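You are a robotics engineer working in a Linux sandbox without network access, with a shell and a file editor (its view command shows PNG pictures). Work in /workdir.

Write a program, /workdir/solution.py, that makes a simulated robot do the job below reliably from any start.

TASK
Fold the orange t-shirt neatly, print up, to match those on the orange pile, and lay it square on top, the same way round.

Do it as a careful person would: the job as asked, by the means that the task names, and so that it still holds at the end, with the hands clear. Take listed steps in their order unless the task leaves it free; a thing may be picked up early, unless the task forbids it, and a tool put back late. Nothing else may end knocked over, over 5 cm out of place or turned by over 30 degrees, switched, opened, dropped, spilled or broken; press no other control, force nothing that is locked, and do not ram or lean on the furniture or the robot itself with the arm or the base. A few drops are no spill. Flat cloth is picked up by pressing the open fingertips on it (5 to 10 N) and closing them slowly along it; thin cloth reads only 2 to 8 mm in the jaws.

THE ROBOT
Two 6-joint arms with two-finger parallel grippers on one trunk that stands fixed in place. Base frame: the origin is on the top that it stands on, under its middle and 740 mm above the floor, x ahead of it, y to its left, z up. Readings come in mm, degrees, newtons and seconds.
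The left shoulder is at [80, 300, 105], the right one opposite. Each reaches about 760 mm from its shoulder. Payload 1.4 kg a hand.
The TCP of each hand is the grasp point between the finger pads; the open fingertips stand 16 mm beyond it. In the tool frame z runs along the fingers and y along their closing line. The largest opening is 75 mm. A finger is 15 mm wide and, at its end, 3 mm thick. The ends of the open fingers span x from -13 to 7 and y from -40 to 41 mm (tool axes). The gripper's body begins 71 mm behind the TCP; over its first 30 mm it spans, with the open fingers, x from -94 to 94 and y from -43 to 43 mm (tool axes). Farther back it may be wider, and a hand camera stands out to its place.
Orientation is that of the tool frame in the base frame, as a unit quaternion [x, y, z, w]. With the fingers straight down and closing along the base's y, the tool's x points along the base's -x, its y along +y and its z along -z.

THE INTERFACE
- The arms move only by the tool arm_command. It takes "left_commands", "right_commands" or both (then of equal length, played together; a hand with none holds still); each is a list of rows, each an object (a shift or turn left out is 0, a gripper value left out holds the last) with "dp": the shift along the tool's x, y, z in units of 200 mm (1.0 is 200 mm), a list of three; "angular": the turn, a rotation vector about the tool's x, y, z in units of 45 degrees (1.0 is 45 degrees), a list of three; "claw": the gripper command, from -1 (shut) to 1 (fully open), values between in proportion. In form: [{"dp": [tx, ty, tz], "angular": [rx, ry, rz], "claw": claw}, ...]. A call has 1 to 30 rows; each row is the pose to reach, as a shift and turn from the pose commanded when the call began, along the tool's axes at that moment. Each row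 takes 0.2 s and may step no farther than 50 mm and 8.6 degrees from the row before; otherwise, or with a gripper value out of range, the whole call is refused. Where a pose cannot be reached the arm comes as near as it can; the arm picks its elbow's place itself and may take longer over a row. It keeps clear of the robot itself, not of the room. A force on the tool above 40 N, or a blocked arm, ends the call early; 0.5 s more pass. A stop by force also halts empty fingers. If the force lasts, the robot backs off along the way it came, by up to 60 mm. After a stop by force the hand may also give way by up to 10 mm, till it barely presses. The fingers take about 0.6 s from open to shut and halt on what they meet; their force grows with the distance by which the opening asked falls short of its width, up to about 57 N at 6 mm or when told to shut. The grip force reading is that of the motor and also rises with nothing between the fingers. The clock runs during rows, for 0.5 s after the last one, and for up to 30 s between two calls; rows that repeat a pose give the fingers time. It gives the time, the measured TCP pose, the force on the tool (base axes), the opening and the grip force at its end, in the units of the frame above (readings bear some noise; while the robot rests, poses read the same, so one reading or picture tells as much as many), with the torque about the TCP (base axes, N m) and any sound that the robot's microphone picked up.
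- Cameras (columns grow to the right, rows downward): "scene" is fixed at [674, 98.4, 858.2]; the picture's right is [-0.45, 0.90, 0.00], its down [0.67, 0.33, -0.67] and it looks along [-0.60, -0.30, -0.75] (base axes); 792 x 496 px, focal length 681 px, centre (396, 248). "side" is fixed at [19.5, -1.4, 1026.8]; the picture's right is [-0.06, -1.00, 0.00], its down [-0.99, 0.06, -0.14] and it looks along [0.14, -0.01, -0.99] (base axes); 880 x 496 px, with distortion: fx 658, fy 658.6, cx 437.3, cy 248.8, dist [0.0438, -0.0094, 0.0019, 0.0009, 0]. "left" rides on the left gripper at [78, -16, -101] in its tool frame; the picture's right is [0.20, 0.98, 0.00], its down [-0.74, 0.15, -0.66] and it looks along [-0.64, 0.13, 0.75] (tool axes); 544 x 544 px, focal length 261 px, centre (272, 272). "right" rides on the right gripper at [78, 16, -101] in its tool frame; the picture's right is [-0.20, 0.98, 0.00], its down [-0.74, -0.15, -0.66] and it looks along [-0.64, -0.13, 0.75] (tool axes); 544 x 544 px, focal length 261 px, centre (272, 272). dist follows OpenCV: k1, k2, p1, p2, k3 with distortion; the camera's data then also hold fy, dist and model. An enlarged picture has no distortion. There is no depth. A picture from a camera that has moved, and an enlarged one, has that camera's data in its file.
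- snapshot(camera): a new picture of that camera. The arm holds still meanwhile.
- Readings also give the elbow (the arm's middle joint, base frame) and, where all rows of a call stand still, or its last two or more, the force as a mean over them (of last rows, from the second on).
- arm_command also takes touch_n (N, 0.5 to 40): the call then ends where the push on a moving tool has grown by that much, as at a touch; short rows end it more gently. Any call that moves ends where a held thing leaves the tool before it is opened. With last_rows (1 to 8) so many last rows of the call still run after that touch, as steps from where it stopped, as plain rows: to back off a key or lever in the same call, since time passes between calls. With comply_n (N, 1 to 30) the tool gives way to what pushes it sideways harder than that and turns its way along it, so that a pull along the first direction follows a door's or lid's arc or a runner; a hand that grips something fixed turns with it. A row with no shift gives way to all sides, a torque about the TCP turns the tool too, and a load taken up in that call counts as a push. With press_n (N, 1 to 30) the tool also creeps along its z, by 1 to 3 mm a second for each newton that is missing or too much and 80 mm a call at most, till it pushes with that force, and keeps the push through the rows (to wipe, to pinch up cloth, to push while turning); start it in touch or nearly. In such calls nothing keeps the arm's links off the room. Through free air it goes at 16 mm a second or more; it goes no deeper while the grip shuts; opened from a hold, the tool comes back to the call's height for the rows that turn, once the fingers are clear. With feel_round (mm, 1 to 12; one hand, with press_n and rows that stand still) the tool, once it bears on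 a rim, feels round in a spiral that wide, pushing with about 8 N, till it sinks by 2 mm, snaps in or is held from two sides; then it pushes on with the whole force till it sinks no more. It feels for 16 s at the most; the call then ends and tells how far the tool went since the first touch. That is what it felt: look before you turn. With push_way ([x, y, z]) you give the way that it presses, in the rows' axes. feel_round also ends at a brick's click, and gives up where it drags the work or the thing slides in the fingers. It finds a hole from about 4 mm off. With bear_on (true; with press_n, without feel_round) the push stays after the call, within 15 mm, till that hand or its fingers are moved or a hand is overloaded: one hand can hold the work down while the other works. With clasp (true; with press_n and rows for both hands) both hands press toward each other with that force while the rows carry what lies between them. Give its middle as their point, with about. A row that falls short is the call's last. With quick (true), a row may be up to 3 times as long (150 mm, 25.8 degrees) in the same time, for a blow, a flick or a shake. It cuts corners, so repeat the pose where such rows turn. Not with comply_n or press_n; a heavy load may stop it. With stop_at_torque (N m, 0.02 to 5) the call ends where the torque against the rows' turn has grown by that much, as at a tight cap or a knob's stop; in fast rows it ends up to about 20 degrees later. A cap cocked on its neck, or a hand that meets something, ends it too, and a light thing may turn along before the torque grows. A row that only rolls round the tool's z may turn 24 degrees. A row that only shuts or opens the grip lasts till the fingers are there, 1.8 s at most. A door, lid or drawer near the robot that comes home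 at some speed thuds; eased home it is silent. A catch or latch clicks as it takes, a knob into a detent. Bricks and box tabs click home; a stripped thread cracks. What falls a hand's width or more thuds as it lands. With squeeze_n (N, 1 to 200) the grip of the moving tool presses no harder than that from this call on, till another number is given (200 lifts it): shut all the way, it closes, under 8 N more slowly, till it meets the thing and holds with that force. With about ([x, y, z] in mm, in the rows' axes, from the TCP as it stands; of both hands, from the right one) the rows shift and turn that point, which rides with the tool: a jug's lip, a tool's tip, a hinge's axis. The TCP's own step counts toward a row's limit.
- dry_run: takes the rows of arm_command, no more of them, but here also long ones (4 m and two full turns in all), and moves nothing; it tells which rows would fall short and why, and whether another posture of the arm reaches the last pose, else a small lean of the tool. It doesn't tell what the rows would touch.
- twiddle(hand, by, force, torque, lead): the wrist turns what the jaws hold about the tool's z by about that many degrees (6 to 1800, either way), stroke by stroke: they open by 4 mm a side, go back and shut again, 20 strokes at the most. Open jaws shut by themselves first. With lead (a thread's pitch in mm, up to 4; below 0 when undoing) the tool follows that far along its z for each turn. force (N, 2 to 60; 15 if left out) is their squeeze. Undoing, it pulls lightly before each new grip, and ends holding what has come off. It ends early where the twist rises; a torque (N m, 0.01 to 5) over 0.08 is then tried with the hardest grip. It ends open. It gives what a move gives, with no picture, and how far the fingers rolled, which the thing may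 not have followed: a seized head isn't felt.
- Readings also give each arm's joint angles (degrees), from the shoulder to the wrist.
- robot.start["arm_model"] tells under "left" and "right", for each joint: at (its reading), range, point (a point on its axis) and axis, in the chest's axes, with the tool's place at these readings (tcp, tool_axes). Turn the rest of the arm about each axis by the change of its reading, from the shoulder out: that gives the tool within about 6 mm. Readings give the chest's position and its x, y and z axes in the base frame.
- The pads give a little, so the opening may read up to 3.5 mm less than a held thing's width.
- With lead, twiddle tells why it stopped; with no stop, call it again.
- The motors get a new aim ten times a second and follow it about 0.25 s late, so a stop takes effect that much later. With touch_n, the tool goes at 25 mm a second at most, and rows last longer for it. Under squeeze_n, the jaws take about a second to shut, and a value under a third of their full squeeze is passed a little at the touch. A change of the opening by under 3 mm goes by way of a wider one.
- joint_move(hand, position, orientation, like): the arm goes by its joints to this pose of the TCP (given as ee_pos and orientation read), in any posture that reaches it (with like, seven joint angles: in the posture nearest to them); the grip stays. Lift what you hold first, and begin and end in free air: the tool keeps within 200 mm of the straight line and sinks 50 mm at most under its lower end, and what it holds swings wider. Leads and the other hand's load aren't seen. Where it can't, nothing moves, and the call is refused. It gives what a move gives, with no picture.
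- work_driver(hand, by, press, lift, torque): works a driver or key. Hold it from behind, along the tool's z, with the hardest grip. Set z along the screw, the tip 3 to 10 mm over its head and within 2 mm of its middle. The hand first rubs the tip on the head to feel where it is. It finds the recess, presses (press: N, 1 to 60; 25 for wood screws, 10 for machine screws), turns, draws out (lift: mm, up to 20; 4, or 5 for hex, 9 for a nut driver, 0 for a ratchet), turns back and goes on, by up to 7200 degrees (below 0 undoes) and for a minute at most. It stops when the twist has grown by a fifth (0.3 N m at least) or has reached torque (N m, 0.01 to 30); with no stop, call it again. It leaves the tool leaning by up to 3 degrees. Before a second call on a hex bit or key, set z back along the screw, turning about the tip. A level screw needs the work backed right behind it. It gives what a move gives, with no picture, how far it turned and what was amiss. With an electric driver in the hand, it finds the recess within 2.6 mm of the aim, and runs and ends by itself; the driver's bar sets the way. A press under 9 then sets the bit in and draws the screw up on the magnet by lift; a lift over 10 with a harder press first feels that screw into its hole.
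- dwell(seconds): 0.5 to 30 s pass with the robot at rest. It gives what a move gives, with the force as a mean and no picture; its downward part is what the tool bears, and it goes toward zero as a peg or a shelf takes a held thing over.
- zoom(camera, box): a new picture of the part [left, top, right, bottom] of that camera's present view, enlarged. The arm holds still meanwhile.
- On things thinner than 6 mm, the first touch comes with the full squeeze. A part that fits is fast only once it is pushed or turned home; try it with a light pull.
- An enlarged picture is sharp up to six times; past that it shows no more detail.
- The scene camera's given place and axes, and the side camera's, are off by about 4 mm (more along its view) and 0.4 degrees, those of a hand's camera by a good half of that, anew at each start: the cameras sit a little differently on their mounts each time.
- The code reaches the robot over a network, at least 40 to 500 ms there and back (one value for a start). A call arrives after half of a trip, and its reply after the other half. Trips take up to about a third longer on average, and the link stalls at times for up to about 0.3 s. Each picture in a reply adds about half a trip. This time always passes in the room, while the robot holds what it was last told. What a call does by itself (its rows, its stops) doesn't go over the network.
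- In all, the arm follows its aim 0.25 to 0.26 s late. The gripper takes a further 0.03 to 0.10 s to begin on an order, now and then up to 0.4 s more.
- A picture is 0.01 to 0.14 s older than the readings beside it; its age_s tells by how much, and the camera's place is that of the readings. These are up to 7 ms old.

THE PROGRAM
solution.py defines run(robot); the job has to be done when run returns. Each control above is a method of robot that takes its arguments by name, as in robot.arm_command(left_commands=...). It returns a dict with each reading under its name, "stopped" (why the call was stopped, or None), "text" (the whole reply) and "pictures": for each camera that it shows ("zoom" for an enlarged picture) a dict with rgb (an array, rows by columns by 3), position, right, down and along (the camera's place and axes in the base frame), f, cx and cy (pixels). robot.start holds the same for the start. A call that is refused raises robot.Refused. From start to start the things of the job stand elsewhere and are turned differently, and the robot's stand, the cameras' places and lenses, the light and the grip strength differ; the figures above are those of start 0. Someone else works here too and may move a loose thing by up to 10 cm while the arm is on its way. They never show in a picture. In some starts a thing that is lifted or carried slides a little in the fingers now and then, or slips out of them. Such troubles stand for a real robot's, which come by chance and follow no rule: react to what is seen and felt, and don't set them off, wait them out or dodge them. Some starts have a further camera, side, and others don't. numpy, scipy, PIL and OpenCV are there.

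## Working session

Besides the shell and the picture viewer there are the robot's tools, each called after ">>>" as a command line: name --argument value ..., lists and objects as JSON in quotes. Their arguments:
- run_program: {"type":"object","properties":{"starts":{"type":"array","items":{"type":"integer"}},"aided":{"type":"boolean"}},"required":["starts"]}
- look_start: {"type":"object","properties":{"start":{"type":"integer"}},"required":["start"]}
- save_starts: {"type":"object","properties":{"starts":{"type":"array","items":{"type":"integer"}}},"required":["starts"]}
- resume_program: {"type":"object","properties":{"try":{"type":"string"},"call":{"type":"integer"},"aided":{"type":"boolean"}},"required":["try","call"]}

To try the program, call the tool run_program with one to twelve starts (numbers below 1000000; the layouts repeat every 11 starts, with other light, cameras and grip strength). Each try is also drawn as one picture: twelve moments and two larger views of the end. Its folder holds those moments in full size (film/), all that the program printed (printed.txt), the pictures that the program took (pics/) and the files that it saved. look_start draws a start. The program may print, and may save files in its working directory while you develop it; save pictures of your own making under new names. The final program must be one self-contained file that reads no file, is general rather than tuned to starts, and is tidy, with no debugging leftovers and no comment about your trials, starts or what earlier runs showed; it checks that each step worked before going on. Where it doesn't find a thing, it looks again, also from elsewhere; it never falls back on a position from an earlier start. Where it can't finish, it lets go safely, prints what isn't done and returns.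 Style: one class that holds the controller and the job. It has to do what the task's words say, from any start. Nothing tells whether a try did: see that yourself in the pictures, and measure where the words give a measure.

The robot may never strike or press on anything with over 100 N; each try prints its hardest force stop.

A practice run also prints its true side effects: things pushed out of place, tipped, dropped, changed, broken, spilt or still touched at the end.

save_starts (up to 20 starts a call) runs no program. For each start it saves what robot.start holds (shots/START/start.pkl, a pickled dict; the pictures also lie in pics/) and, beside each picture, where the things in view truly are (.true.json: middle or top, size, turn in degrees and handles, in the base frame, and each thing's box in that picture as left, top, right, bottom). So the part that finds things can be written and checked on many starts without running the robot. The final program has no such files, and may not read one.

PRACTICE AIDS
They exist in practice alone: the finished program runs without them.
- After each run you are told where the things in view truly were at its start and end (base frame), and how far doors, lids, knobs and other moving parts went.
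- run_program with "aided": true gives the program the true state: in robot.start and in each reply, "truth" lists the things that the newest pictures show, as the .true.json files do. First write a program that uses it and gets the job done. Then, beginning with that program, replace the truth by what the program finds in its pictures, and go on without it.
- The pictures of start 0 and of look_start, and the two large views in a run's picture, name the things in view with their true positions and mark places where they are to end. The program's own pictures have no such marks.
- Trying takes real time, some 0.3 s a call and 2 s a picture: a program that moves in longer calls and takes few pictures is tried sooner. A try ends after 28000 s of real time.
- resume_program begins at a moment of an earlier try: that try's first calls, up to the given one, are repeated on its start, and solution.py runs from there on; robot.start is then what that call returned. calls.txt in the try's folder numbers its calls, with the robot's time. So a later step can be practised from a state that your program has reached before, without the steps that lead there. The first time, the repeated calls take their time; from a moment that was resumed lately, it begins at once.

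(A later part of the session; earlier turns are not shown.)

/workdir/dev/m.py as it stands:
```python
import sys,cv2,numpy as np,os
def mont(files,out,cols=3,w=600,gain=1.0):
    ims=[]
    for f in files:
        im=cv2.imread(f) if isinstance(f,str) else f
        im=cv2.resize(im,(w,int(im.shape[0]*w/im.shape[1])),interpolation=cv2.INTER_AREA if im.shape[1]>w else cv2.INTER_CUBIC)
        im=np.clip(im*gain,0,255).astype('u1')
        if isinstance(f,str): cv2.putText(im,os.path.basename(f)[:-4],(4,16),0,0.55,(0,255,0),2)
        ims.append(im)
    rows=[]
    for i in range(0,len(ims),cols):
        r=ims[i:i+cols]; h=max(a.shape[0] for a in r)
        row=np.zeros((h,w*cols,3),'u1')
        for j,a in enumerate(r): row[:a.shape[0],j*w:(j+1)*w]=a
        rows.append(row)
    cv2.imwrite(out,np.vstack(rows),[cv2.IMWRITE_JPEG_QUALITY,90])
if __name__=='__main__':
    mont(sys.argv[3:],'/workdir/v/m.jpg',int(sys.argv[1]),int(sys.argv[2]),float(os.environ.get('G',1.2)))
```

```bash
cd /workdir; sed -n 1,290p src/d_job.py
```

```text
    # ------------------------------------------------------- spreading the shirt

    def pinch_tip(self, view, tip, hands=HANDS):
        """Pinch a tip with the hand that suits it best; gives that hand, or None after a miss."""
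        grip = self.grip_at(view, tip)
        return next(iter(self.pinch_any(*({hand: grip} for hand in hands)) or [None]))

    def draw_out(self, hand):
        """Let the shirt hang from one hand, then trail it across the table."""
        def to(x, y, z):
            at = [x, SIDE[hand] * y, z]
            return {hand: {'at': at, 'yaw': self.outward(hand, at), 'lean': 0}}

        self.move(to(290, 50, 350), to(290, -30, 600))
        self.move(to(290, -30, 490), to(290, -30, 610), to(290, -30, 490), to(290, -30, 600), quick=True)
        self.move(to(270, -170, 540), to(310, 290, 60))

    def take_ends(self, view, tip):
        """Take the shirt by a tip and by the end that then hangs lowest; false where that fails."""
        hand = self.pinch_tip(view, tip)
        for again in (True, True, False):
            if not hand:
                return False
            self.draw_out(hand)
            for _ in range(2):
                view = self.look()
                distance = np.linalg.norm(view['points'] - self.pose(hand)[0][:2], axis=1)
                other = self.pinch_tip(view, view['points'][np.argmax(distance)], [OTHER[hand]])
                if other:
                    break
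            if other and distance.max() > (400 if again else 250):
                return True
            self.release([hand])
            hand = other
        self.release()
        return False

    def hang_up(self, height, creased=False):
        """Raise the held edge level in front of the robot, pull it taut and shake the shirt out; gives its length.

        For a crease the hands turn along with it; else they face ahead.
        """
        left, right = (self.aim[hand][:2] for hand in HANDS)
        span, turn = np.linalg.norm(left - right), wrap(heading(left - right) - 90)
        legs = []
        for share, z in ((.1, 200), (.4, height - 100), (.7, height), (1, height)):
            middle = (1 - share) * (left + right) / 2 + share * np.array([385, 0])
            legs.append({})
            for hand in HANDS:
                at = np.r_[middle + SIDE[hand] * span / 2 * towards(90 + (1 - share) * turn), z]
                at[0] = np.clip(at[0], 150 + .35 * z, self.wall - 70)
                yaw = self.aim[hand][3] - (share * turn if creased else min(1.5 * share, 1) * self.aim[hand][3])
                legs[-1][hand] = {'at': at, 'yaw': self.rolled(hand, at, yaw), 'lean': 0}
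        self.move(*legs)
        if not all(map(self.holds, HANDS)):
            raise RuntimeError('the shirt slipped from a hand')
        while span < 620:
            span += 40
            self.move({hand: {'at': [385, SIDE[hand] * span / 2, height]} for hand in HANDS})
            reached = self.pose('left')[0][1] - self.pose('right')[0][1]
            if span - reached > 20:
                break
        self.move(*({hand: {'at': [x, SIDE[hand] * (reached + 8) / 2, height]} for hand in HANDS}
                    for x in (310, 420, 310, 385)), quick=True)
        return reached + 8

    def lay_down(self, span, path, turn=0):
        """Take the hands, side by side and turned by an angle, through places for the middle between them."""
        apart = np.r_[span / 2 * towards(90 + turn), 0]
        self.move(*({hand: {'at': (at := middle + SIDE[hand] * apart), 'yaw': self.rolled(hand, at, self.aim[hand][3] + turn)}
                     for hand in HANDS} for middle in path))

    def lay_across(self, away=False):
        """Hang the shirt up from both hands and lay it down towards the robot, or away; true where a short edge is held."""
        span = self.hang_up(540)
        short = span < 375
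        hang, far = (460, min(self.edge - 5, self.wall - 80, 500)) if short else (370, min(self.limit, 500))
        near = (115 if far > 460 else 100) + np.clip(span - 350, 0, 200) * .55
        first, last = (175, far) if away else (far, near)
        middle = (first + last) / 2 if short else last
        height, slack = hang - abs(middle - first), max(hang - 50 - abs(last - first), 0)
        self.lay_down(span, [(first, 0, hang + 60), (first, 0, hang), (middle, 0, max(height, 50)),
                             (middle, 0, max(height - slack, 50)), (last, 0, 50)])
        return short

    def better_grip(self, view):
        """With the shirt laid down in both hands, take one step towards holding both hem corners.

        A hem that lies free is taken at once; a free hem corner pairs with the one that is held;
        holding both sleeves frees the hem. False where no such grip was got.
        """
        ends = {hand: self.pose(hand)[0][:2] for hand in HANDS}
        hem = self.find_hem(view)
        if hem:
            self.release(rest=False)
            return self.pinch_hem(view, hem)
        sleeve, corner = self.find_sleeve(view), self.find_corner(view, ends)
        tip = sleeve[0] if sleeve else view['points'][np.argmax(view['points'][:, 0])]
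        hand = min(HANDS, key=lambda h: np.linalg.norm(ends[h] - (sleeve[1] if sleeve else tip)))
        if sleeve and np.linalg.norm(ends[hand] - tip) > 310:
            hand = OTHER[hand]
        elif corner and not (sleeve and np.linalg.norm(corner[0] - tip) < 60):
            tip, hand = corner[0], OTHER[corner[1]]
        elif tip[0] < ends[hand][0] + 90:
            return False
        self.release([hand], rest=False)
        return bool(self.pinch_tip(view, tip, [hand]))

    def pinch_hem(self, view, corners):
        corners = sorted(corners, key=lambda corner: -corner[1])
        return bool(self.pinch_any({hand: self.grip_at(view, corner) for hand, corner in zip(HANDS, corners)}))

    def open_out(self, attempt):
        """Work round the shirt till it lies flat, print up; gives the heading of its hem, or None."""
        view = self.look()
        hem, sleeve = self.find_hem(view), self.find_sleeve(view)
        outermost = view['points'][np.argmax(view['points'] @ towards(70 * np.sin(2.4 * attempt)))]
        down = None
        if self.pinch_hem(view, hem) if hem else self.take_ends(view, sleeve[0] if sleeve and attempt else outermost):
            for _ in range(7):
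                short = self.lay_across()
                view = self.look()
                _, slack, body, sleeves = self.fit_pattern(view, 180)
                if short and body < 32 and sleeves < 72 and slack < 160:
                    down = 180 if self.find_flask(view) is not None else 0
                    if not down:
                        self.lay_across(away=True)
                    break
                if not self.better_grip(view):
                    break
            self.release()
        return down

    # ----------------------------------------------------------------- folding

    def halve(self, down):
        """Hang the flat shirt up by its middle and lay it with its lower half under; gives it as measure does."""
        view = self.look()
        lie = self.read_lie(view, down)
        across, along = self.in_pattern(lie, view['points']).T
        sides = np.percentile(across[np.abs(along - MIDDLE - 10) < 10], [1, 99])
        self.note('sides', lie, sides)
        if np.abs(np.abs(sides) - HEM[0]).max() > 45:
            raise RuntimeError('the shirt does not lie flat')
        spots = sorted(self.on_table(lie, np.c_[sides + [30, -30], [MIDDLE] * 2]), key=lambda spot: -spot[1])
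        if not self.pinch_any({hand: (spot, lie[2] + 90) for hand, spot in zip(HANDS, spots)},
                              play=10, least=TWO_LAYERS, view=view):
            raise RuntimeError('the middle could not be pinched')
        span, way = self.hang_up(330, creased=True), towards(down)[0] * self.hem_side
        centre = np.array([min(310, self.limit - 135 - 30 * towards(down)[0]), 60 * way])
        turn = 25 * way  # Aslant, so that both hands get at its side.
        self.lay_down(span, [np.r_[centre + (120 - back) * towards(down + turn), z] for back, z in HALVING], turn)
        self.release()
        return self.measure(down + turn)

    def measure(self, down):
        """The shirt folded in half, with its fold roughly towards `down`: the view of it, its pose and its length."""
        view = self.look(10)
        lie = self.read_lie(view, down)
        flask, text, slices = self.on_table(lie, (0, FLASK_DOWN)), lie[2], np.arange(-85, 86, 10)
        for _ in range(3):
            across, along = self.in_pattern(lie, view['points']).T
            ends = np.array([along[np.abs(across - middle) < 3].max(initial=0) for middle in slices])
            slope, bottom = np.polyfit(slices, ends, 1)
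            down = lie[2] + np.degrees(np.arctan(slope))
            lie = np.r_[flask - FLASK_DOWN * towards(down), down]
        top = np.percentile(along[np.abs(across) < 75], .3)
        self.note('measured', lie, text, top, bottom, np.std(ends), across.min(), across.max(),
                  'tops', np.int_([along[np.abs(across - middle) < 3].min(initial=999) for middle in range(-160, 161, 20)]))
        self.stage('half', self.on_table(lie, (0, 120)), 270)
        if abs(bottom - top - FOLDED_LENGTH) > 20 or not -22 < top < 18 or np.std(ends) > 7:
            raise RuntimeError('the shirt did not fold neatly in half')
        return {'view': view, 'pose': np.r_[self.on_table(lie, (0, (top + bottom) / 2)), down + 180],
                'length': bottom - top, 'flask': FLASK_DOWN - (top + bottom) / 2}

    def take_side(self, half, side, target):
        """Pinch both ends of the fold line on the shirt's left (1) or right side, so that it can be turned to a pose.

        Gives the hold: the line's middle with the collar's heading, and the hands' places and yaws from there.
        """
        line, last = (np.r_[self.on_packet(pose, (0, side * SIDE_FOLD)), pose[2]] for pose in (half['pose'], target))
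        ends = dict(zip(HANDS[::-self.hem_side], ([half['length'] / 2 - 47, 0], [14 - half['length'] / 2, 0])))
        grips = {}
        for hand, end in ends.items():
            rolls = np.array([pose[2] - self.outward(hand, self.on_packet(pose, end)) for pose in (line, last)])
            back = min(0, 180, key=lambda back: (np.abs(wrap(rolls + back)) * [1.2, 1]).max())
            grips[hand] = self.on_packet(line, end), line[2] + back
        errors = self.pinch_any(grips, lift=20, play=10, backs=[0], least=FOUR_LAYERS, view=half['view'])
        if not errors:
            raise RuntimeError('the side could not be pinched')
        return {'line': line, 'height': 0, 'side': side, 'ends': {hand: np.array(end) for hand, end in ends.items()},
                'errors': {hand: self.in_packet(line, line[:2] + error) for hand, error in errors.items()},
                'yaws': {hand: self.aim[hand][3] - line[2] for hand in HANDS}}

    def stop(self, hold, line, z, error=0):
        """The hands' (place, yaw) for holding the shirt's side along a line, with a share of their error at the pinch."""
        tips = {hand: np.r_[self.on_packet(line, end + (1 - error) * 5 * unit(end) - error * hold['errors'][hand]), z]
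                for hand, end in hold['ends'].items()}
        return {hand: (tip, self.rolled(hand, tip, hold['yaws'][hand] + line[2])) for hand, tip in tips.items()}

    def follow(self, legs):
        """Carry the cloth in both hands leg by leg, making up for the arms' sag but not for the cloth's pull."""
        for leg in legs:
            along = unit(leg['left']['at'] - leg['right']['at'])
            pull = (self.lag('left') - self.lag('right')) @ along / 2 * along
            self.move({**{hand: {**leg[hand], 'at': leg[hand]['at'] + .7 * (self.lag(hand) - SIDE[hand] * pull)}
                          for hand in HANDS}, 'step': 25})
            if not all(map(self.holds, HANDS)):
                raise RuntimeError('the shirt slipped from a hand')

    def fold_sides(self, hold, target, path, height=0):
        """Hang the shirt up by the held side and lay it at a pose: the other side first, then the body back over it.

        The held side's sleeve trails under the body. Gives the hands' last goals.
        """
        begin, side = hold['line'], hold['side']
        target = np.r_[target[:2], begin[2] + wrap(target[2] - begin[2])]
        lines = [np.r_[self.on_packet(target, (0, side * (SIDE_FOLD - back))), target[2]] for back, _ in path]
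        peeled = np.r_[self.on_packet(begin, (0, -side * 90)), begin[2]]
        stops = [self.stop(hold, begin + k * (peeled - begin), hold['height'] + z, 1)
                 for k, z in ((.2, 70), (.5, 130), (.8, 190), (1, 250), (1, 310), (1, 365))]
        stops += [self.stop(hold, peeled + k * (lines[0] - peeled), height + path[0][1], 1 - k)
                  for k in np.linspace(0, 1, 2 + int(abs(target[2] - begin[2]) / 10))]
        legs = self.keep_apart(stops + [self.stop(hold, line, height + z) for line, (_, z) in zip(lines[1:], path[1:])])
        self.move(*({**leg, 'step': 30} for leg in legs[:len(stops)]))
        self.stage('hang', target, 300)
        self.follow(legs[len(stops):len(stops) + 3])
        self.stage('zed', target, 220)
        self.follow(legs[len(stops) + 3:] + legs[-1:])
        self.stage('lay', target, 200)
        self.release()
        hold.update(line=lines[-1], height=height, errors=dict.fromkeys(HANDS, np.zeros(2)))
        return legs[-1]

    def set_aside(self, half):
        """Lay the halved shirt sideways, off the pile's side, which leaves the middle of the table to the pile."""
        target = np.array([min(self.limit - 8, 440) - SIDE_FOLD, -160 * self.pile_side, -90 * self.hem_side])
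        self.fold_sides(self.take_side(half, self.hem_side, target), target, ASIDE)
        return self.measure(target[2] + 180)

    def prepare(self, attempt):
        """Get the shirt flat, folded in half and set aside; gives it as measure does, or None."""
        down = self.open_out(attempt)
        return None if down is None else self.set_aside(self.halve(down))

    # --------------------------------------------------------------- the pile

    @property
    def near_hand(self):
        return HANDS[self.pile_side < 0]

    @staticmethod
    def on_packet(pose, point):
        """A point (towards the collar, to the left of that) of a folded shirt at pose (x, y, heading of the collar)."""
        return pose[:2] + point[0] * towards(pose[2]) + point[1] * towards(pose[2] + 90)

    @staticmethod
    def in_packet(pose, points):
        return (points - pose[:2]) @ towards(pose[2] + np.array([0, 90])).T

    def beyond(self, pose, points):
        """How far points lie outside a folded shirt at that pose."""
        return (np.abs(self.in_packet(pose, points)) - [FOLDED_LENGTH / 2, FOLDED_WIDTH / 2]).max(-1)

    def viewpoint(self, hand, centre, radius):
        """A goal from which the hand's camera sees a disc past the fingers, as nearly from above as may be."""
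        picture = self.robot.start['pictures'][hand]
        at, axes = (np.array(self.robot.start[hand + '_ee_pos']),
                    Rotation.from_quat(self.robot.start[hand + '_orientation']).as_matrix())
        mount = axes.T @ (picture['position'] - at)
        optics = axes.T @ np.array([picture[axis] for axis in ('right', 'down', 'along')]).T
        swing, reach, z, roll, tip, nod = (grid.ravel() for grid in np.meshgrid(
            self.outward(hand, centre) + np.arange(-45, 46, 15), np.arange(170, 421, 50), np.arange(220, 381, 40),
            np.arange(-100, 101, 25), np.arange(5, 56, 10), (0, -15, -30)))
        at = np.c_[BASE[hand][:2] + reach[:, None] * towards(swing), z]
        yaw = swing + roll
        lean = tip[:, None] * towards(swing) + nod[:, None] * towards(yaw)
        axes = tool_axes(yaw, lean)
        rim = np.c_[centre + radius * towards(np.arange(0, 360, 30)), np.full(12, 45)]
        eye = at + axes @ mount
        ray = (rim - eye[:, None]) @ (axes @ optics)
        column, row = (ray[..., k] / np.maximum(ray[..., 2], 1) * picture['f'] for k in (0, 1))
        outside = np.maximum.reduce([np.abs(column) - picture['cx'] + 15, -row - picture['cy'] + 15, row + 25]).max(1)
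        cost = 5 * np.maximum(outside, 0) + np.linalg.norm(eye[:, :2] - centre, axis=1) + .3 * z
        k = np.argmin(np.where(self.free(hand, at, axes), cost, np.inf))
        return {'at': at[k], 'yaw': yaw[k], 'lean': lean[k], 'jaw': 75}

    def overlook(self, hand, near, top, radius=185):
        """The folded shirt near a place, from above: its pose and its points as (towards the collar, left); or None."""
        self.swing(hand, self.viewpoint(hand, near, radius))
```

```bash
cd /workdir; sed -n 290,560p src/d_job.py; cat src/z_dev.py
```

```text
        self.swing(hand, self.viewpoint(hand, near, radius))
        picture = self.snapshot(hand)
        flask, collar, points = self.read_print(picture, near, top)
        if collar is None:
            return None
        pose, eye = np.r_[self.on_packet(np.r_[flask, collar], -FLASK), collar], np.asarray(picture['position'])
        return pose, self.in_packet(pose, points + (points - eye[:2]) * 14 / (eye[2] - top))  # The outline lies lower.

    def find_pile(self):
        """Look for the pile on both sides of the robot; it settles which way round the shirt is folded."""
        shown = sum(self.top_view(self.snapshot(camera), PILE_TOP)[0] * np.sign(MAP_Y) * (np.abs(np.abs(MAP_Y) - 550) < 130)
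                    for camera in self.cameras).sum()
        for x, hand in product((170, 330, 60), sorted(HANDS, key=lambda hand: -SIDE[hand] * shown)):
            found = self.overlook(hand, np.array([x, 530 * SIDE[hand]]), PILE_TOP, 230)
            self.swing(hand, self.resting(hand))
            if found and SIDE[hand] * found[0][1] > 300:
                self.pile, self.pile_side = found[0], SIDE[hand]
                self.hem_side = SIDE[hand] if abs(wrap(self.pile[2])) < 90 else -SIDE[hand]
                return True
        return False

    def locate_top(self, top):
        """The pile's uppermost shirt, as overlook gives it. Its print is also read from close by, where tilt does not tell."""
        hand, near, found = self.near_hand, self.pile[:2], None
        for radius, aside in ((185, 0), (215, 0), (250, 60), (250, -60)):
            found = self.overlook(hand, near + [aside, 0], top, radius) or found
            if found and np.linalg.norm(found[0][:2] - near) < 45:
                break
            near = found[0][:2] if found else near
        if not found:
            raise RuntimeError('the print on the pile does not show')
        flask = self.on_packet(found[0], FLASK)
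        yaw = self.outward(hand, flask)
        self.swing(hand, {'at': np.r_[flask + 30 * towards(yaw), top + 60], 'yaw': yaw, 'lean': 0, 'jaw': 75})
        close = self.read_print(self.snapshot(hand), flask, top)[0]
        if close is not None and np.linalg.norm(close - flask) < 55:
            found[0][:2] += close - flask
        return found

    def locate_pile(self):
        """Update the pile's pose; gives the points of all that is orange there."""
        seen, points = self.locate_top(self.top)
        collar = self.pile[2] + wrap(seen[2] - self.offset[2] - self.pile[2])
        self.pile = np.r_[self.on_packet(np.r_[seen[:2], collar], -self.offset), collar]
        return self.on_packet(seen, points.T[..., None])

    def stroke(self, pose, shift):
        """How the near hand slides the pile by a shift, its fingers square to a side and in line with the middle.

        Gives (cost, first goal, last place), with the fingertips at the height of the table.
        """
        hand, way, distance = self.near_hand, heading(shift), np.linalg.norm(shift)
        skew = wrap(way - pose[2], 90)
        half = (FOLDED_LENGTH if abs(wrap(way - pose[2], 180)) < 45 else FOLDED_WIDTH) / 2
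        tips = pose[:2] + (np.linspace(-35, distance, 5) - (half + 8) / np.cos(np.radians(skew)))[:, None] * towards(way)
        foot = BASE[hand][:2] + np.array(list(product((-35, 35), np.arange(-100, 101, 25))))
        room = self.beyond(pose, foot - np.linspace(0, 1, 11)[:, None, None] * shift).min(1)
        room = room.min() + max(25 - room[0], 0)
        if room < 0 or cdist(tips, foot).min() < 70 or cdist(tips, BASE[hand][None, :2]).min() < 160:
            return np.inf, None, None
        tip, back = (grid.ravel() for grid in np.meshgrid(np.arange(-25, 6, 5.), (0, 180)))
        outward = self.outward(hand, tips[2])
        yaw, lean = outward + wrap(way - skew + back - outward), tip[:, None] * towards(way - skew)
        axes = np.repeat(tool_axes(yaw, lean), 5, 0)
        at = np.tile(np.c_[tips, np.zeros(5)], (len(yaw), 1)) - 16 * axes[:, :, 2]
        cost = ((tip - 4) / np.where(back, 9, 4)) ** 2 + (skew / 18) ** 2 + np.exp(3 - room / 6)
        cost[~self.free(hand, at + 8 * UP, axes).reshape(-1, 5).all(1)] = np.inf
        k = np.argmin(cost)
        return cost[k], {'at': at[5 * k], 'yaw': yaw[k], 'lean': lean[k], 'jaw': 75}, at[5 * k + 4]

    def next_stroke(self, goal):
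        """The shift that begins the best way of one or two strokes round the arm's foot to a pose; None where none helps."""
        start, offset = np.r_[self.pile[:2], goal[2]], goal[:2] - self.pile[:2]
        ways = towards(goal[2] + np.add.outer(np.arange(0, 360, 90), np.arange(-28, 29, 7)))
        routes = [[way * (way @ offset)] for way in ways.reshape(-1, 2) if way @ offset > 15]
        for side, turn in product(range(4), (1, 3)):
            for pair in map(np.array, product(ways[side], ways[(side + turn) % 4])):
                lengths = np.linalg.solve(pair.T, offset)
                if lengths.min() > 25:
                    routes.append(pair * lengths[:, None])
        best = (offset @ offset / 150, None)
        for shifts in routes:
            cost, pose = np.sum((offset - np.sum(shifts, 0)) ** 2) / 150, start
            for shift in shifts:
                if cost < best[0]:
                    cost += 2.5 + self.stroke(pose, shift)[0]
                    pose = pose + np.r_[shift, 0]
            if cost < best[0]:
                best = cost, shifts[0]
        return best[1]

    def feel_table(self, hand, goal):
        """Lower the fingertips to a goal on the table; gives the height that they read there, or None on the pile."""
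        above = goal['at'] + (self.top + 45) * UP
        self.swing(hand, {**goal, 'at': above})
        for height in sorted({self.top - 20, PILE_TOP - 20, 0}, reverse=True):
            self.move({hand: {'at': goal['at'] + height * UP}, 'step': 15})
            if self.lag(hand)[2] < -18:
                self.move({hand: {'at': above}})
                return None
        self.move({hand: {'by': -14 * UP}})
        return self.pose(hand)[0][2] - goal['at'][2]

    def push(self, begin, end):
        """Push the pile's lowest shirt along, with the open fingertips just clear of the table, where they would jam."""
        hand, way = self.near_hand, unit(end - begin['at'])
        for back in (0, 25):
            start = begin['at'] - back * way
            floor = self.feel_table(hand, {**begin, 'at': start})
            if floor is not None:
                break
        else:
            raise RuntimeError('the fingers came down on the pile')
        height = floor + 13
        self.move({hand: {'at': start + height * UP}})
        with suppress(RuntimeError):  # A stroke that is stopped is made up for by the next one.
            for at in np.linspace(start, end + 8 * way, 2 + int(np.linalg.norm(end - start) / 45))[1:]:
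                self.move({hand: {'at': at + height * UP}, 'step': 15})
                jammed = self.lag(hand) @ way > 28
                height = max(height + (3 if jammed else .5 * (floor + 7 + at[2] - self.pose(hand)[0][2])), floor + 9)
        self.move({hand: {'by': 5 * UP - 35 * way}}, {hand: {'by': (self.top + 35) * UP}})

    def slide_pile(self, goal):
        """Slide the pile as near to a pose as strokes bring it; gives its points as last seen."""
        points = self.locate_pile() if self.unsure else None
        for _ in range(9):
            shift = self.next_stroke(goal)
            if shift is None:
                break
            _, begin, end = self.stroke(np.r_[self.pile[:2], goal[2]], shift)
            left = shift * (.45 if np.linalg.norm(shift) > 215 else 0)  # A long way is checked midway.
            self.unsure = True
            self.push(begin, end - np.r_[left, 0])
            self.pile = np.r_[self.pile[:2] + shift - left, goal[2]]
            points = self.locate_pile()
        self.unsure = False
        self.swing(self.near_hand, self.resting(self.near_hand))
        return points

    def fetch_pile(self, half):
        """Slide the pile up to the halved shirt, where both hands reach it one behind the other."""
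        self.locate_pile()
        if self.home is None:
            self.home = self.pile
        x = 325 + .3 * self.pile_side * wrap(self.home[2], 180)
        places = [np.array([x, self.pile_side * y, self.home[2]]) for y in range(115, 201, 5)]
        cloth = half['view']['outline']
        self.slide_pile(next((place for place in places if self.beyond(place, cloth).min() > 45), places[-1]))

    def return_pile(self):
        """Slide the pile back to where it stood; true where it is there."""
        self.slide_pile(self.home)
        return np.linalg.norm(self.pile[:2] - self.home[:2]) < 35

    # ----------------------------------------------------------------- stacking

    def misfit(self, half):
        """How the folded shirt lies on the pile: the shift and turn that it is off by, and its worst measure in mm."""
        seen, points = self.locate_top(PACKET_TOP)
        self.swing(self.near_hand, self.resting(self.near_hand))
        self.top, self.offset = PACKET_TOP, np.r_[self.in_packet(self.pile, seen[:2]), wrap(seen[2] - self.pile[2])]
        size = np.array([FOLDED_LENGTH, FOLDED_WIDTH]) / 2
        outline = np.percentile(self.in_packet(self.pile, self.on_packet(seen, points.T[..., None])), [.2, 99.8], axis=0)
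        over = outline * [[-1], [1]] - size
        flask = self.in_packet(self.pile, self.on_packet(seen, FLASK)) + [half['flask'], 0]
        shift = (flask + over[1] - over[0]) / 2
        worst = max(over.max(), .8 * np.abs(flask).max(), 2 * abs(self.offset[2]), over.sum(0).max() - 8)
        self.stage('laid', self.pile, 190)
        self.note('laid', self.offset, 'flask', flask, 'over', over, worst)
        return np.r_[shift, self.offset[2]], worst

    def stack(self, half):
        """Fold the halved shirt's sides under as it is laid on the pile, and again where it is off; true where it lies square."""
        self.fetch_pile(half)
        half, target = self.measure(half['pose'][2] + 180), self.pile
        hold = self.take_side(half, -self.hem_side, target)
        for count in range(3):
            goals = self.fold_sides(hold, target, STACKING, PILE_TOP)
            off, worst = self.misfit(half)
            if worst < self.RELAY or worst > 60 or count == 2:
                break
            if not self.attempt(self.pinch_again, goals):
                worst = self.misfit(half)[1]
                break
            target = np.r_[self.on_packet(target, -off), target[2] - off[2]]
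        return worst < 24

    RELAY = 20

    def pinch_again(self, goals):
        """Take the folded shirt on the pile again where the hands let go of it."""
        if not self.hover({hand: {**goal, 'at': goal['at'] + 55 * UP, 'jaw': JAW} for hand, goal in goals.items()}):
            raise RuntimeError('the hands cannot get back to the side')
        self.pinch(goals, PILE_TOP, 20)
        if not all(map(self.holds, HANDS)):
            raise RuntimeError('the side could not be pinched')
        return True

    def clear_pile(self):
        """Take the shirt off the pile, or from beside it, and set it down in the middle of the table."""
        view = self.look()
        away = self.beyond(self.pile, view['points'])
        if away.max() > 90:
            hand = self.pinch_tip(view, view['points'][np.argmax(away)])
        else:
            grips = ({self.near_hand: (self.pile[:2], self.pile[2] + turn)} for turn in (0, 90))
            hand = self.pinch_any(*grips, height=PILE_TOP + 10) and self.near_hand
        if not hand:
            return False
        for at in (np.r_[self.aim[hand][:2], 250], [290, 120 * self.pile_side, 560], [300, -60 * self.pile_side, 560],
                   [300, -60 * self.pile_side, 110]):
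            self.move({hand: {'at': self.ahead(at), 'yaw': self.outward(hand, self.ahead(at)), 'lean': 0}})
        self.release([hand])
        self.top, self.offset, self.unsure = PILE_TOP, np.zeros(3), True
        return True

    # ------------------------------------------------------------------ the job

    def stage(self, *a):
        pass

    note = stage

    def attempt(self, step, *arguments):
        """A step's result; where it goes wrong, the hands let go and return to rest, and the result is None."""
        try:
            return step(*arguments)
        except (RuntimeError, self.robot.Refused) as trouble:
            print('Trouble:', trouble)
            self.recover()
            return None

    def job(self):
        """Fold and stack the shirt, afresh where it does not come out right; gives what is left undone."""
        self.recover()
        self.survey_table()
        if not any(self.attempt(self.find_pile) for _ in range(2)):
            return 'the pile was not found, so the shirt is not folded'
        for tries_left in range(self.TRIES - 1, -1, -1):
            half = next(filter(None, (self.attempt(self.prepare, attempt) for attempt in range(8))), None)
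            if not half:
                return 'the shirt could not be folded neatly and is not on the pile'
            square = self.attempt(self.stack, half)
            if not square and tries_left:
                any(self.attempt(self.clear_pile) for _ in range(3))
            if self.home is not None and not any(self.attempt(self.return_pile) for _ in range(3)):
                return 'the pile is not back in its place' + ('' if square else ', and the shirt is not square on it')
            if square:
                return None
        return 'the shirt does not lie square on the pile'

    TRIES = 4

    def run(self):
        try:
            undone = self.job()
        except (RuntimeError, self.robot.Refused) as trouble:
            undone = f'the work was broken off: {trouble}'
            with suppress(RuntimeError, self.robot.Refused):
                self.recover()
        print(f'Not done: {undone}.' if undone else 'The shirt lies folded on its pile.')


def run(robot):
    ShirtFolder(robot).run()


import os, pickle, time, traceback
class Spy:
    def __init__(s,robot): s.r=robot; s.start=robot.start; s.Refused=robot.Refused; s.n=0; s.f=open('log.txt','w'); s.t0=time.time(); s.truth=None; s.pile=None; s.piles={}; s.clock=0; s.note(robot.start)
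    def note(s,r):
        for t in r.get('truth') or []:
            if t['name']=='orange t-shirt': s.truth=t
            if t['name'].startswith('folded'): s.piles[t['centre'][2]>22]=t
            if t['name'].startswith('folded') and t['centre'][2]>22: s.pile=t
    def say(s,*a): print(*[np.round(x,1).tolist() if isinstance(x,(np.ndarray,float,np.floating)) else x for x in a],file=s.f,flush=True)
    def __getattr__(s,name):
        def call(**k):
            r=getattr(s.r,name)(**k); s.n+=1; s.note(r); s.clock=r.get('clock') or s.clock
            odd=[l[:260] for l in r['text'].split('\n') if not l.startswith(('left_','right_','left joints','right joints','stops so','chest','clock','truth'))]
            if name=='arm_command':
                import sys; fr=sys._getframe(); names=[]
                while fr: names.append(fr.f_code.co_name); fr=fr.f_back
                hs=[h for h in HANDS if h+'_commands' in k]
                s.say('#%d'%s.n,'/'.join([n for n in names if n not in('call','move','wrapped')][:2][::-1]),len(k[hs[0]+'_commands']),'t=%.0f/%.0f'%(s.clock,time.time()-s.t0),*['%s%s F%s w%s'%(h[0],np.int_(r[h+'_ee_pos']).tolist(),np.int_(r[h+'_contact_force']).tolist(),r[h+'_grip_width']) for h in hs],odd or '')
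            elif name not in('snapshot','zoom') and 'every row' not in r['text']: s.say('#%d'%s.n,name,odd)
            return r
        return call
class Dev(ShirtFolder):
    def px(s,p): return int((860-p[1])/2),int((680-p[0])/2)
    def flush(s):
        if getattr(s,'im',None) is not None: cv2.imwrite(s.imname,s.im[20:330,230:630])
    def look(s,*a):
        import sys; v=super().look(*a); r=s.robot; who=sys._getframe(1).f_code.co_name
        s.im=np.ascontiguousarray(v['rgb'][...,::-1]); s.imname='v%03d_%s.png'%(r.n,who)
        if r.truth:
            for p,t in zip(r.truth['own_corners']+[r.truth['neck']],'HHSSN'): cv2.putText(s.im,t,(s.px(p)[0]-3,s.px(p)[1]+3),0,0.3,(255,255,255),1)
            r.say('   T',np.int_(r.truth['own_corners']).tolist(),np.int_(r.truth['neck']).tolist(),r.truth['lies_open'],r.truth['top_z'])
        r.say('   look',who,'area',v['mask'].sum()*4,'print',v['print'].sum())
        pickle.dump(dict(mask=np.packbits(v['mask']),seen=np.packbits(v['seen']),rgb=cv2.imencode('.jpg',v['rgb'],[1,97])[1],truth=r.truth,edge=s.edge,wall=s.wall),open(s.imname[:-3]+'pkl','wb'))
        s.flush(); return v
    def fit_pattern(s,v,down):
        lie,k,b,sl=super().fit_pattern(v,down); s.robot.say('   fit',down,lie,float(k),float(b),float(sl))
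        if b<55:
            P=np.vstack([PATTERN[::-1]*[-1,1],PATTERN]); P=P-np.outer(P[:,1]>260,[0,k])
            cv2.polylines(s.im,[np.array([s.px(p) for p in s.on_table(lie,P)])],False,(0,255,0),1); cv2.putText(s.im,'%.0f %.0f %.0f'%(k,b,sl),(470,45),0,.7,(0,255,255),1); s.flush()
        return lie,k,b,sl
    def pinch_any(s,*c,**k):
        for g in c[0].values(): cv2.circle(s.im,s.px(g[0]),6,(255,255,0),2)
        s.flush(); o=super().pinch_any(*c,**k)
        if not o: s.robot.say('   NOPINCH',c)
        return o
    def hang_up(s,*a,**k):
        if s.robot.clock>s.t0+s.limit_t and a[0]>500 or s.robot.clock>s.t0+s.limit_t+150: raise TimeoutError
        o=super().hang_up(*a,**k); s.robot.say('   span',o)
        if a[0]<500: cv2.imwrite('z%03d_hang.jpg'%s.robot.n,s.snapshot('scene')['rgb'][...,::-1]); s.robot.say('   STAGE mid',s.robot.truth)
        return o
    limit_t=270
    def pinch(s,goals,*a):
        ok=super().pinch(goals,*a); s.robot.say('   PINCH',ok,*[(h,np.int_(g['at'][:2]).tolist(),int(g.get('yaw',0)),np.int_(g.get('lean',0)).tolist()) for h,g in goals.items()]); return ok
    def stage(s,name,pose,half):
        s.closeup(name,pose,half,50 if name in('hang','zed','laid') else 10); s.robot.say('   STAGE',name,s.robot.truth)
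    def note(s,*a):
        s.robot.say('   NOTE',*a); s.robot.say('   slabs',s.slabs(),'believed',s.pile)
    def slabs(s): return [np.int_(np.r_[t['centre'][:2],wrap(t['yaw']+90)]).tolist() for k,t in sorted(s.robot.piles.items())]
    def read_print(s,p,near,top):
        o=super().read_print(p,near,top); n=s.robot.n; cv2.imwrite('h%03d.jpg'%n,p['rgb'][...,::-1]); pickle.dump(dict(p=p,near=near,top=top,piles=s.robot.piles,truth=s.robot.truth,pose={h:s.pose(h) for h in HANDS}),open('h%03d.pkl'%n,'wb'))
        s.robot.say('   read',o[0],o[1],o[2] is not None and len(o[2])*4); return o
    def aim_error(s,hand,view,spot):
        snap=s.snapshot; p=snap(hand); s.snapshot=lambda c:p; o=super().aim_error(hand,view,spot); del s.snapshot; n=s.robot.n
        cv2.imwrite('a%03d.jpg'%n,p['rgb'][...,::-1]); pickle.dump(dict(p=p,mask=view['mask'],spot=spot,hand=hand,pose={h:s.pose(h) for h in HANDS}),open('a%03d.pkl'%n,'wb')); s.robot.say('   aim',hand,o); return o
    def return_pile(s):
        return True if s.SKIP else super().return_pile()
    SKIP=True
    def locate_pile(s,*a):
        o=super().locate_pile(*a); s.robot.say('   located',s.pile,'slabs',s.slabs()); return o
    def push(s,b,e):
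        w=unit((e-b['at'])[:2]); s.robot.say('   push',int(heading(w)),int(np.linalg.norm(e-b['at'])-35),'skew',int(wrap(heading(w)-s.pile[2],90)),'lean',int(round(np.linalg.norm(b['lean'])*np.sign(b['lean']@w))),'from',s.pile); super().push(b,e)
    def next_stroke(s,goal):
        s.robot.say('   route',goal); return super().next_stroke(goal)
    def feel_table(s,*a):
        o=super().feel_table(*a); s.robot.say('   floor',o); return o
    def attempt(s,step,*a):
        try: return step(*a)
        except (RuntimeError,s.robot.Refused) as e:
            s.robot.say('   TROUBLE',step.__name__,str(e)[:200]); print('Trouble %.0f:'%s.robot.clock,step.__name__,str(e)[:100]); s.recover()
    TRIES=1
    RELAY=2
    def closeup(s,name,c,half=200,z=10):
        for cam in s.cameras:
            p=s.robot.start['pictures'][cam]; P=np.array([[c[0]+i*half,c[1]+j*half,z] for i in(-1,1) for j in(-1,1)]); u,v,_=s.project(p,P); h,w=p['rgb'].shape[:2]
            box=[int(max(u.min(),0)),int(max(v.min(),0)),int(min(u.max(),w)),int(min(v.max(),h))]
            if box[2]-box[0]>40 and box[3]-box[1]>40:
                q=s.robot.zoom(camera=cam,box=box)['pictures']['zoom']; nm='z%03d_%s_%s'%(s.robot.n,name,cam); cv2.imwrite(nm+'.jpg',q['rgb'][...,::-1],[1,97])
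                pickle.dump(dict(p={k:v for k,v in q.items() if k!='rgb'},pose={h:s.pose(h) for h in HANDS},truth=s.robot.truth,piles=s.robot.piles,pile=s.pile),open(nm+'.pkl','wb'))
    def job(s):
        s.t0=s.robot.start['clock']
        if s.t0>100: s.rest_joints={h:[0,25,0,75,80,90,0] for h in HANDS}
        if s.t0>100 and s.state['left_grip_width']<10: s.release()
        o=super().job(); s.closeup('end',s.pile,190,50); print('t',s.robot.clock); return o
    def open_out(s,attempt):
        if s.t0>100:
            if attempt: raise TimeoutError
            return 180
        return super().open_out(attempt)
    def find_pile(s):
        o=super().find_pile()
        s.robot.say('edge',s.edge,s.wall,s.pile,s.pile_side,s.hem_side); return o
def run(robot):
    spy=Spy(robot)
    if 'left' not in (robot.start.get('pictures') or {}) or 'scene' not in robot.start['pictures']:
        spy.start=dict(robot.start); spy.start['pictures']={c:spy.snapshot(camera=c)['pictures'][c] for c in('side','scene','left','right')}
    try: Dev(spy).run()
    except TimeoutError: print('out of time')
    except Exception: print(traceback.format_exc()[-700:])
```

```bash
cd /workdir; cat dev/lg.sh; ls runs/029_start18 | tr '\n' ' '; echo; tail -n 32 runs/029_start18/log.txt | cut -c1-330; tail -n 22 runs/029_start18/calls.txt | cut -c1-200
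```

```text
#!/bin/bash
grep -v -E "push/|feel_table|swing|   read |slabs \[|route|floor|/travel|hang_up/|/release " $1/log.txt | sed "s/STAGE \([a-z0-9]*\).*own_corners/STAGE \1/; s/'lies_open.*top_z/top_z/" | cut -c1-${2:-200}
a031.jpg a031.pkl a032.jpg a032.pkl a051.jpg a051.pkl a052.jpg a052.pkl a134.jpg a134.pkl a135.jpg a135.pkl calls.txt film film.png h025.jpg h025.pkl h079.jpg h079.pkl h081.jpg h081.pkl h096.jpg h096.pkl h098.jpg h098.pkl h112.jpg h112.pkl h114.jpg h114.pkl h124.jpg h124.pkl h126.jpg h126.pkl log.txt pics printed.txt solution.py v028_halve.pkl v028_halve.png v046_measure.pkl v046_measure.png v075_measure.pkl v075_measure.png v129_measure.pkl v129_measure.png z039_hang.jpg z047_half_side.jpg z047_half_side.pkl z048_half_scene.jpg z048_half_scene.pkl z057_hang_side.jpg z057_hang_side.pkl z058_hang_scene.jpg z058_hang_scene.pkl z062_zed_side.jpg z062_zed_side.pkl z063_zed_scene.jpg z063_zed_scene.pkl z069_lay_side.jpg z069_lay_side.pkl z070_lay_scene.jpg z070_lay_scene.pkl z076_half_side.jpg z076_half_side.pkl z077_half_scene.jpg z077_half_scene.pkl z130_half_side.jpg z130_half_side.pkl z131_half_scene.jpg z131_half_scene.pkl z143_end_side.jpg z143_end_side.pkl z144_end_scene.jpg z144_end_scene.pkl 
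#115 feel_table/swing 8 t=297/447 r[116, -68, 104] F[1, 4, 2] w75.0 
#116 feel_table/feel_table 5 t=299/449 r[113, -70, 44] F[1, 0, 1] w75.0 
#117 feel_table/feel_table 2 t=300/449 r[113, -69, 22] F[0, 0, 2] w75.0 
#118 feel_table/feel_table 1 t=301/450 r[114, -65, 20] F[1, -2, 15] w74.5 
   floor 4.5
#119 push/push 1 t=302/450 r[114, -70, 24] F[0, 0, -4] w75.0 
#120 push/push 4 t=304/452 r[155, -78, 32] F[-4, -2, 0] w75.0 
#121 push/push 4 t=305/454 r[195, -89, 32] F[-4, -2, 0] w75.0 
#122 push/push 3 t=307/455 r[176, -68, 105] F[1, -1, -1] w75.0 
#123 overlook/swing 12 t=310/457 r[314, -207, 343] F[0, 0, 2] w75.0 
   read [288.2, -129.6] -0.2 45968
#125 locate_top/swing 17 t=315/460 r[307, -111, 108] F[0, 0, 1] w75.0 
   read [268.3, -114.8] 0.8 37652
   located [341.3, -120.0, -0.2] slabs [[327, -126, 1], [340, -130, 1]]
   route [326.0, -115.0, -3.4]
#127 slide_pile/swing 11 t=318/463 r[320, -341, 357] F[-2, 0, -6] w45.1 
   T [[222, 274, 2], [442, 235, 5], [390, 174, 1], [203, 167, 1]] [381, 271, 6] 0.4 50.0
   look measure area 63268 print 1197
   NOTE measured [378.3, 277.8, 624.3] 624.0 -6.5 231.0 2.2 -120.3 195.3 tops [999, 999, 108, 24, -5, -7, -10, 0, 5, 5, 5, 3, 11, 11, 11, 16, 47]
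   slabs [[327, -126, 1], [340, -130, 1]] believed [341.3, -120.0, -0.2]
   STAGE half {'name': 'orange t-shirt', 'centre': [356.0, 163.0, 14.0], 'corners': [[222.0, 274.0, 2.0], [195.0, 93.0, 11.0], [486.0, 64.0, 1.0], [455.0, 273.0, 20.0]], 'top_z': 50.0, 'own_corners': [[222.0, 274.0, 2.0], [442.0, 235.0, 5.0], [390.0, 174.0, 1.0], [203.0, 167.0, 1.0]], 'lies_open': 0.35, 'neck': [381.0, 271.0, 6.
#133 <genexpr>/travel 15 t=324/469 l[262, 255, 77] F[-1, 1, 2] w45.1 r[247, 58, 77] F[0, 0, 1] w45.1 
   aim left [-3.1, 0.4]
   aim right [0.0, 0.0]
#136 pinch/pinch 14 t=326/475 l[269, 254, 21] F[0, 0, -1] w45.4 r[248, 60, 24] F[0, 1, 2] w44.8 ['stopped in row 4 (right hand): the force on the tool passed its limit at 40 N (the readings are from after the stop); the commanded pose is now the measured one']
   TROUBLE stack a move ended early (stopped in row 4 (right hand): the force on the tool passed its limit at 40 N (the readings are from after the stop); the commanded pose is now the measured one)
#137 attempt/recover 3 t=328/481 l[266, 253, 22] F[-1, 0, -1] w45.4 
#138 recover/attempt 5 t=330/488 l[267, 255, 196] F[0, -1, -2] w45.1 
#139 attempt/recover 3 t=331/494 r[248, 60, 24] F[0, 0, 0] w45.1 
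#140 recover/attempt 4 t=332/497 r[256, 72, 212] F[-2, -5, -1] w45.1 
#141 joint_move []
#142 joint_move []
173 310.2 s arm_command
174 310.4 s snapshot
175 314.7 s arm_command
176 315.0 s snapshot
177 318.1 s arm_command
178 318.3 s snapshot
179 318.8 s snapshot
180 319.2 s zoom
181 319.7 s zoom
182 320.2 s dry_run
183 324.0 s arm_command
184 324.3 s snapshot
185 324.7 s snapshot
186 326.4 s arm_command
187 327.8 s arm_command
188 329.5 s arm_command
189 330.8 s arm_command
190 332.4 s arm_command
191 333.8 s joint_move
192 335.7 s joint_move
193 336.0 s zoom
194 336.3 s zoom
```

```bash
cd /workdir; cat runs/029_start18/printed.txt | tail -n 12; python3 dev/m.py 2 700 runs/029_start18/z130_half_side.jpg runs/029_start18/z131_half_scene.jpg runs/029_start18/a134.jpg runs/029_start18/a135.jpg
```

```text
Trouble 326: stack a move ended early (stopped in row 4 (right hand): the force on the tool passed its limit at 40 N (t
t 335.7
Not done: the shirt does not lie square on the pile.
```

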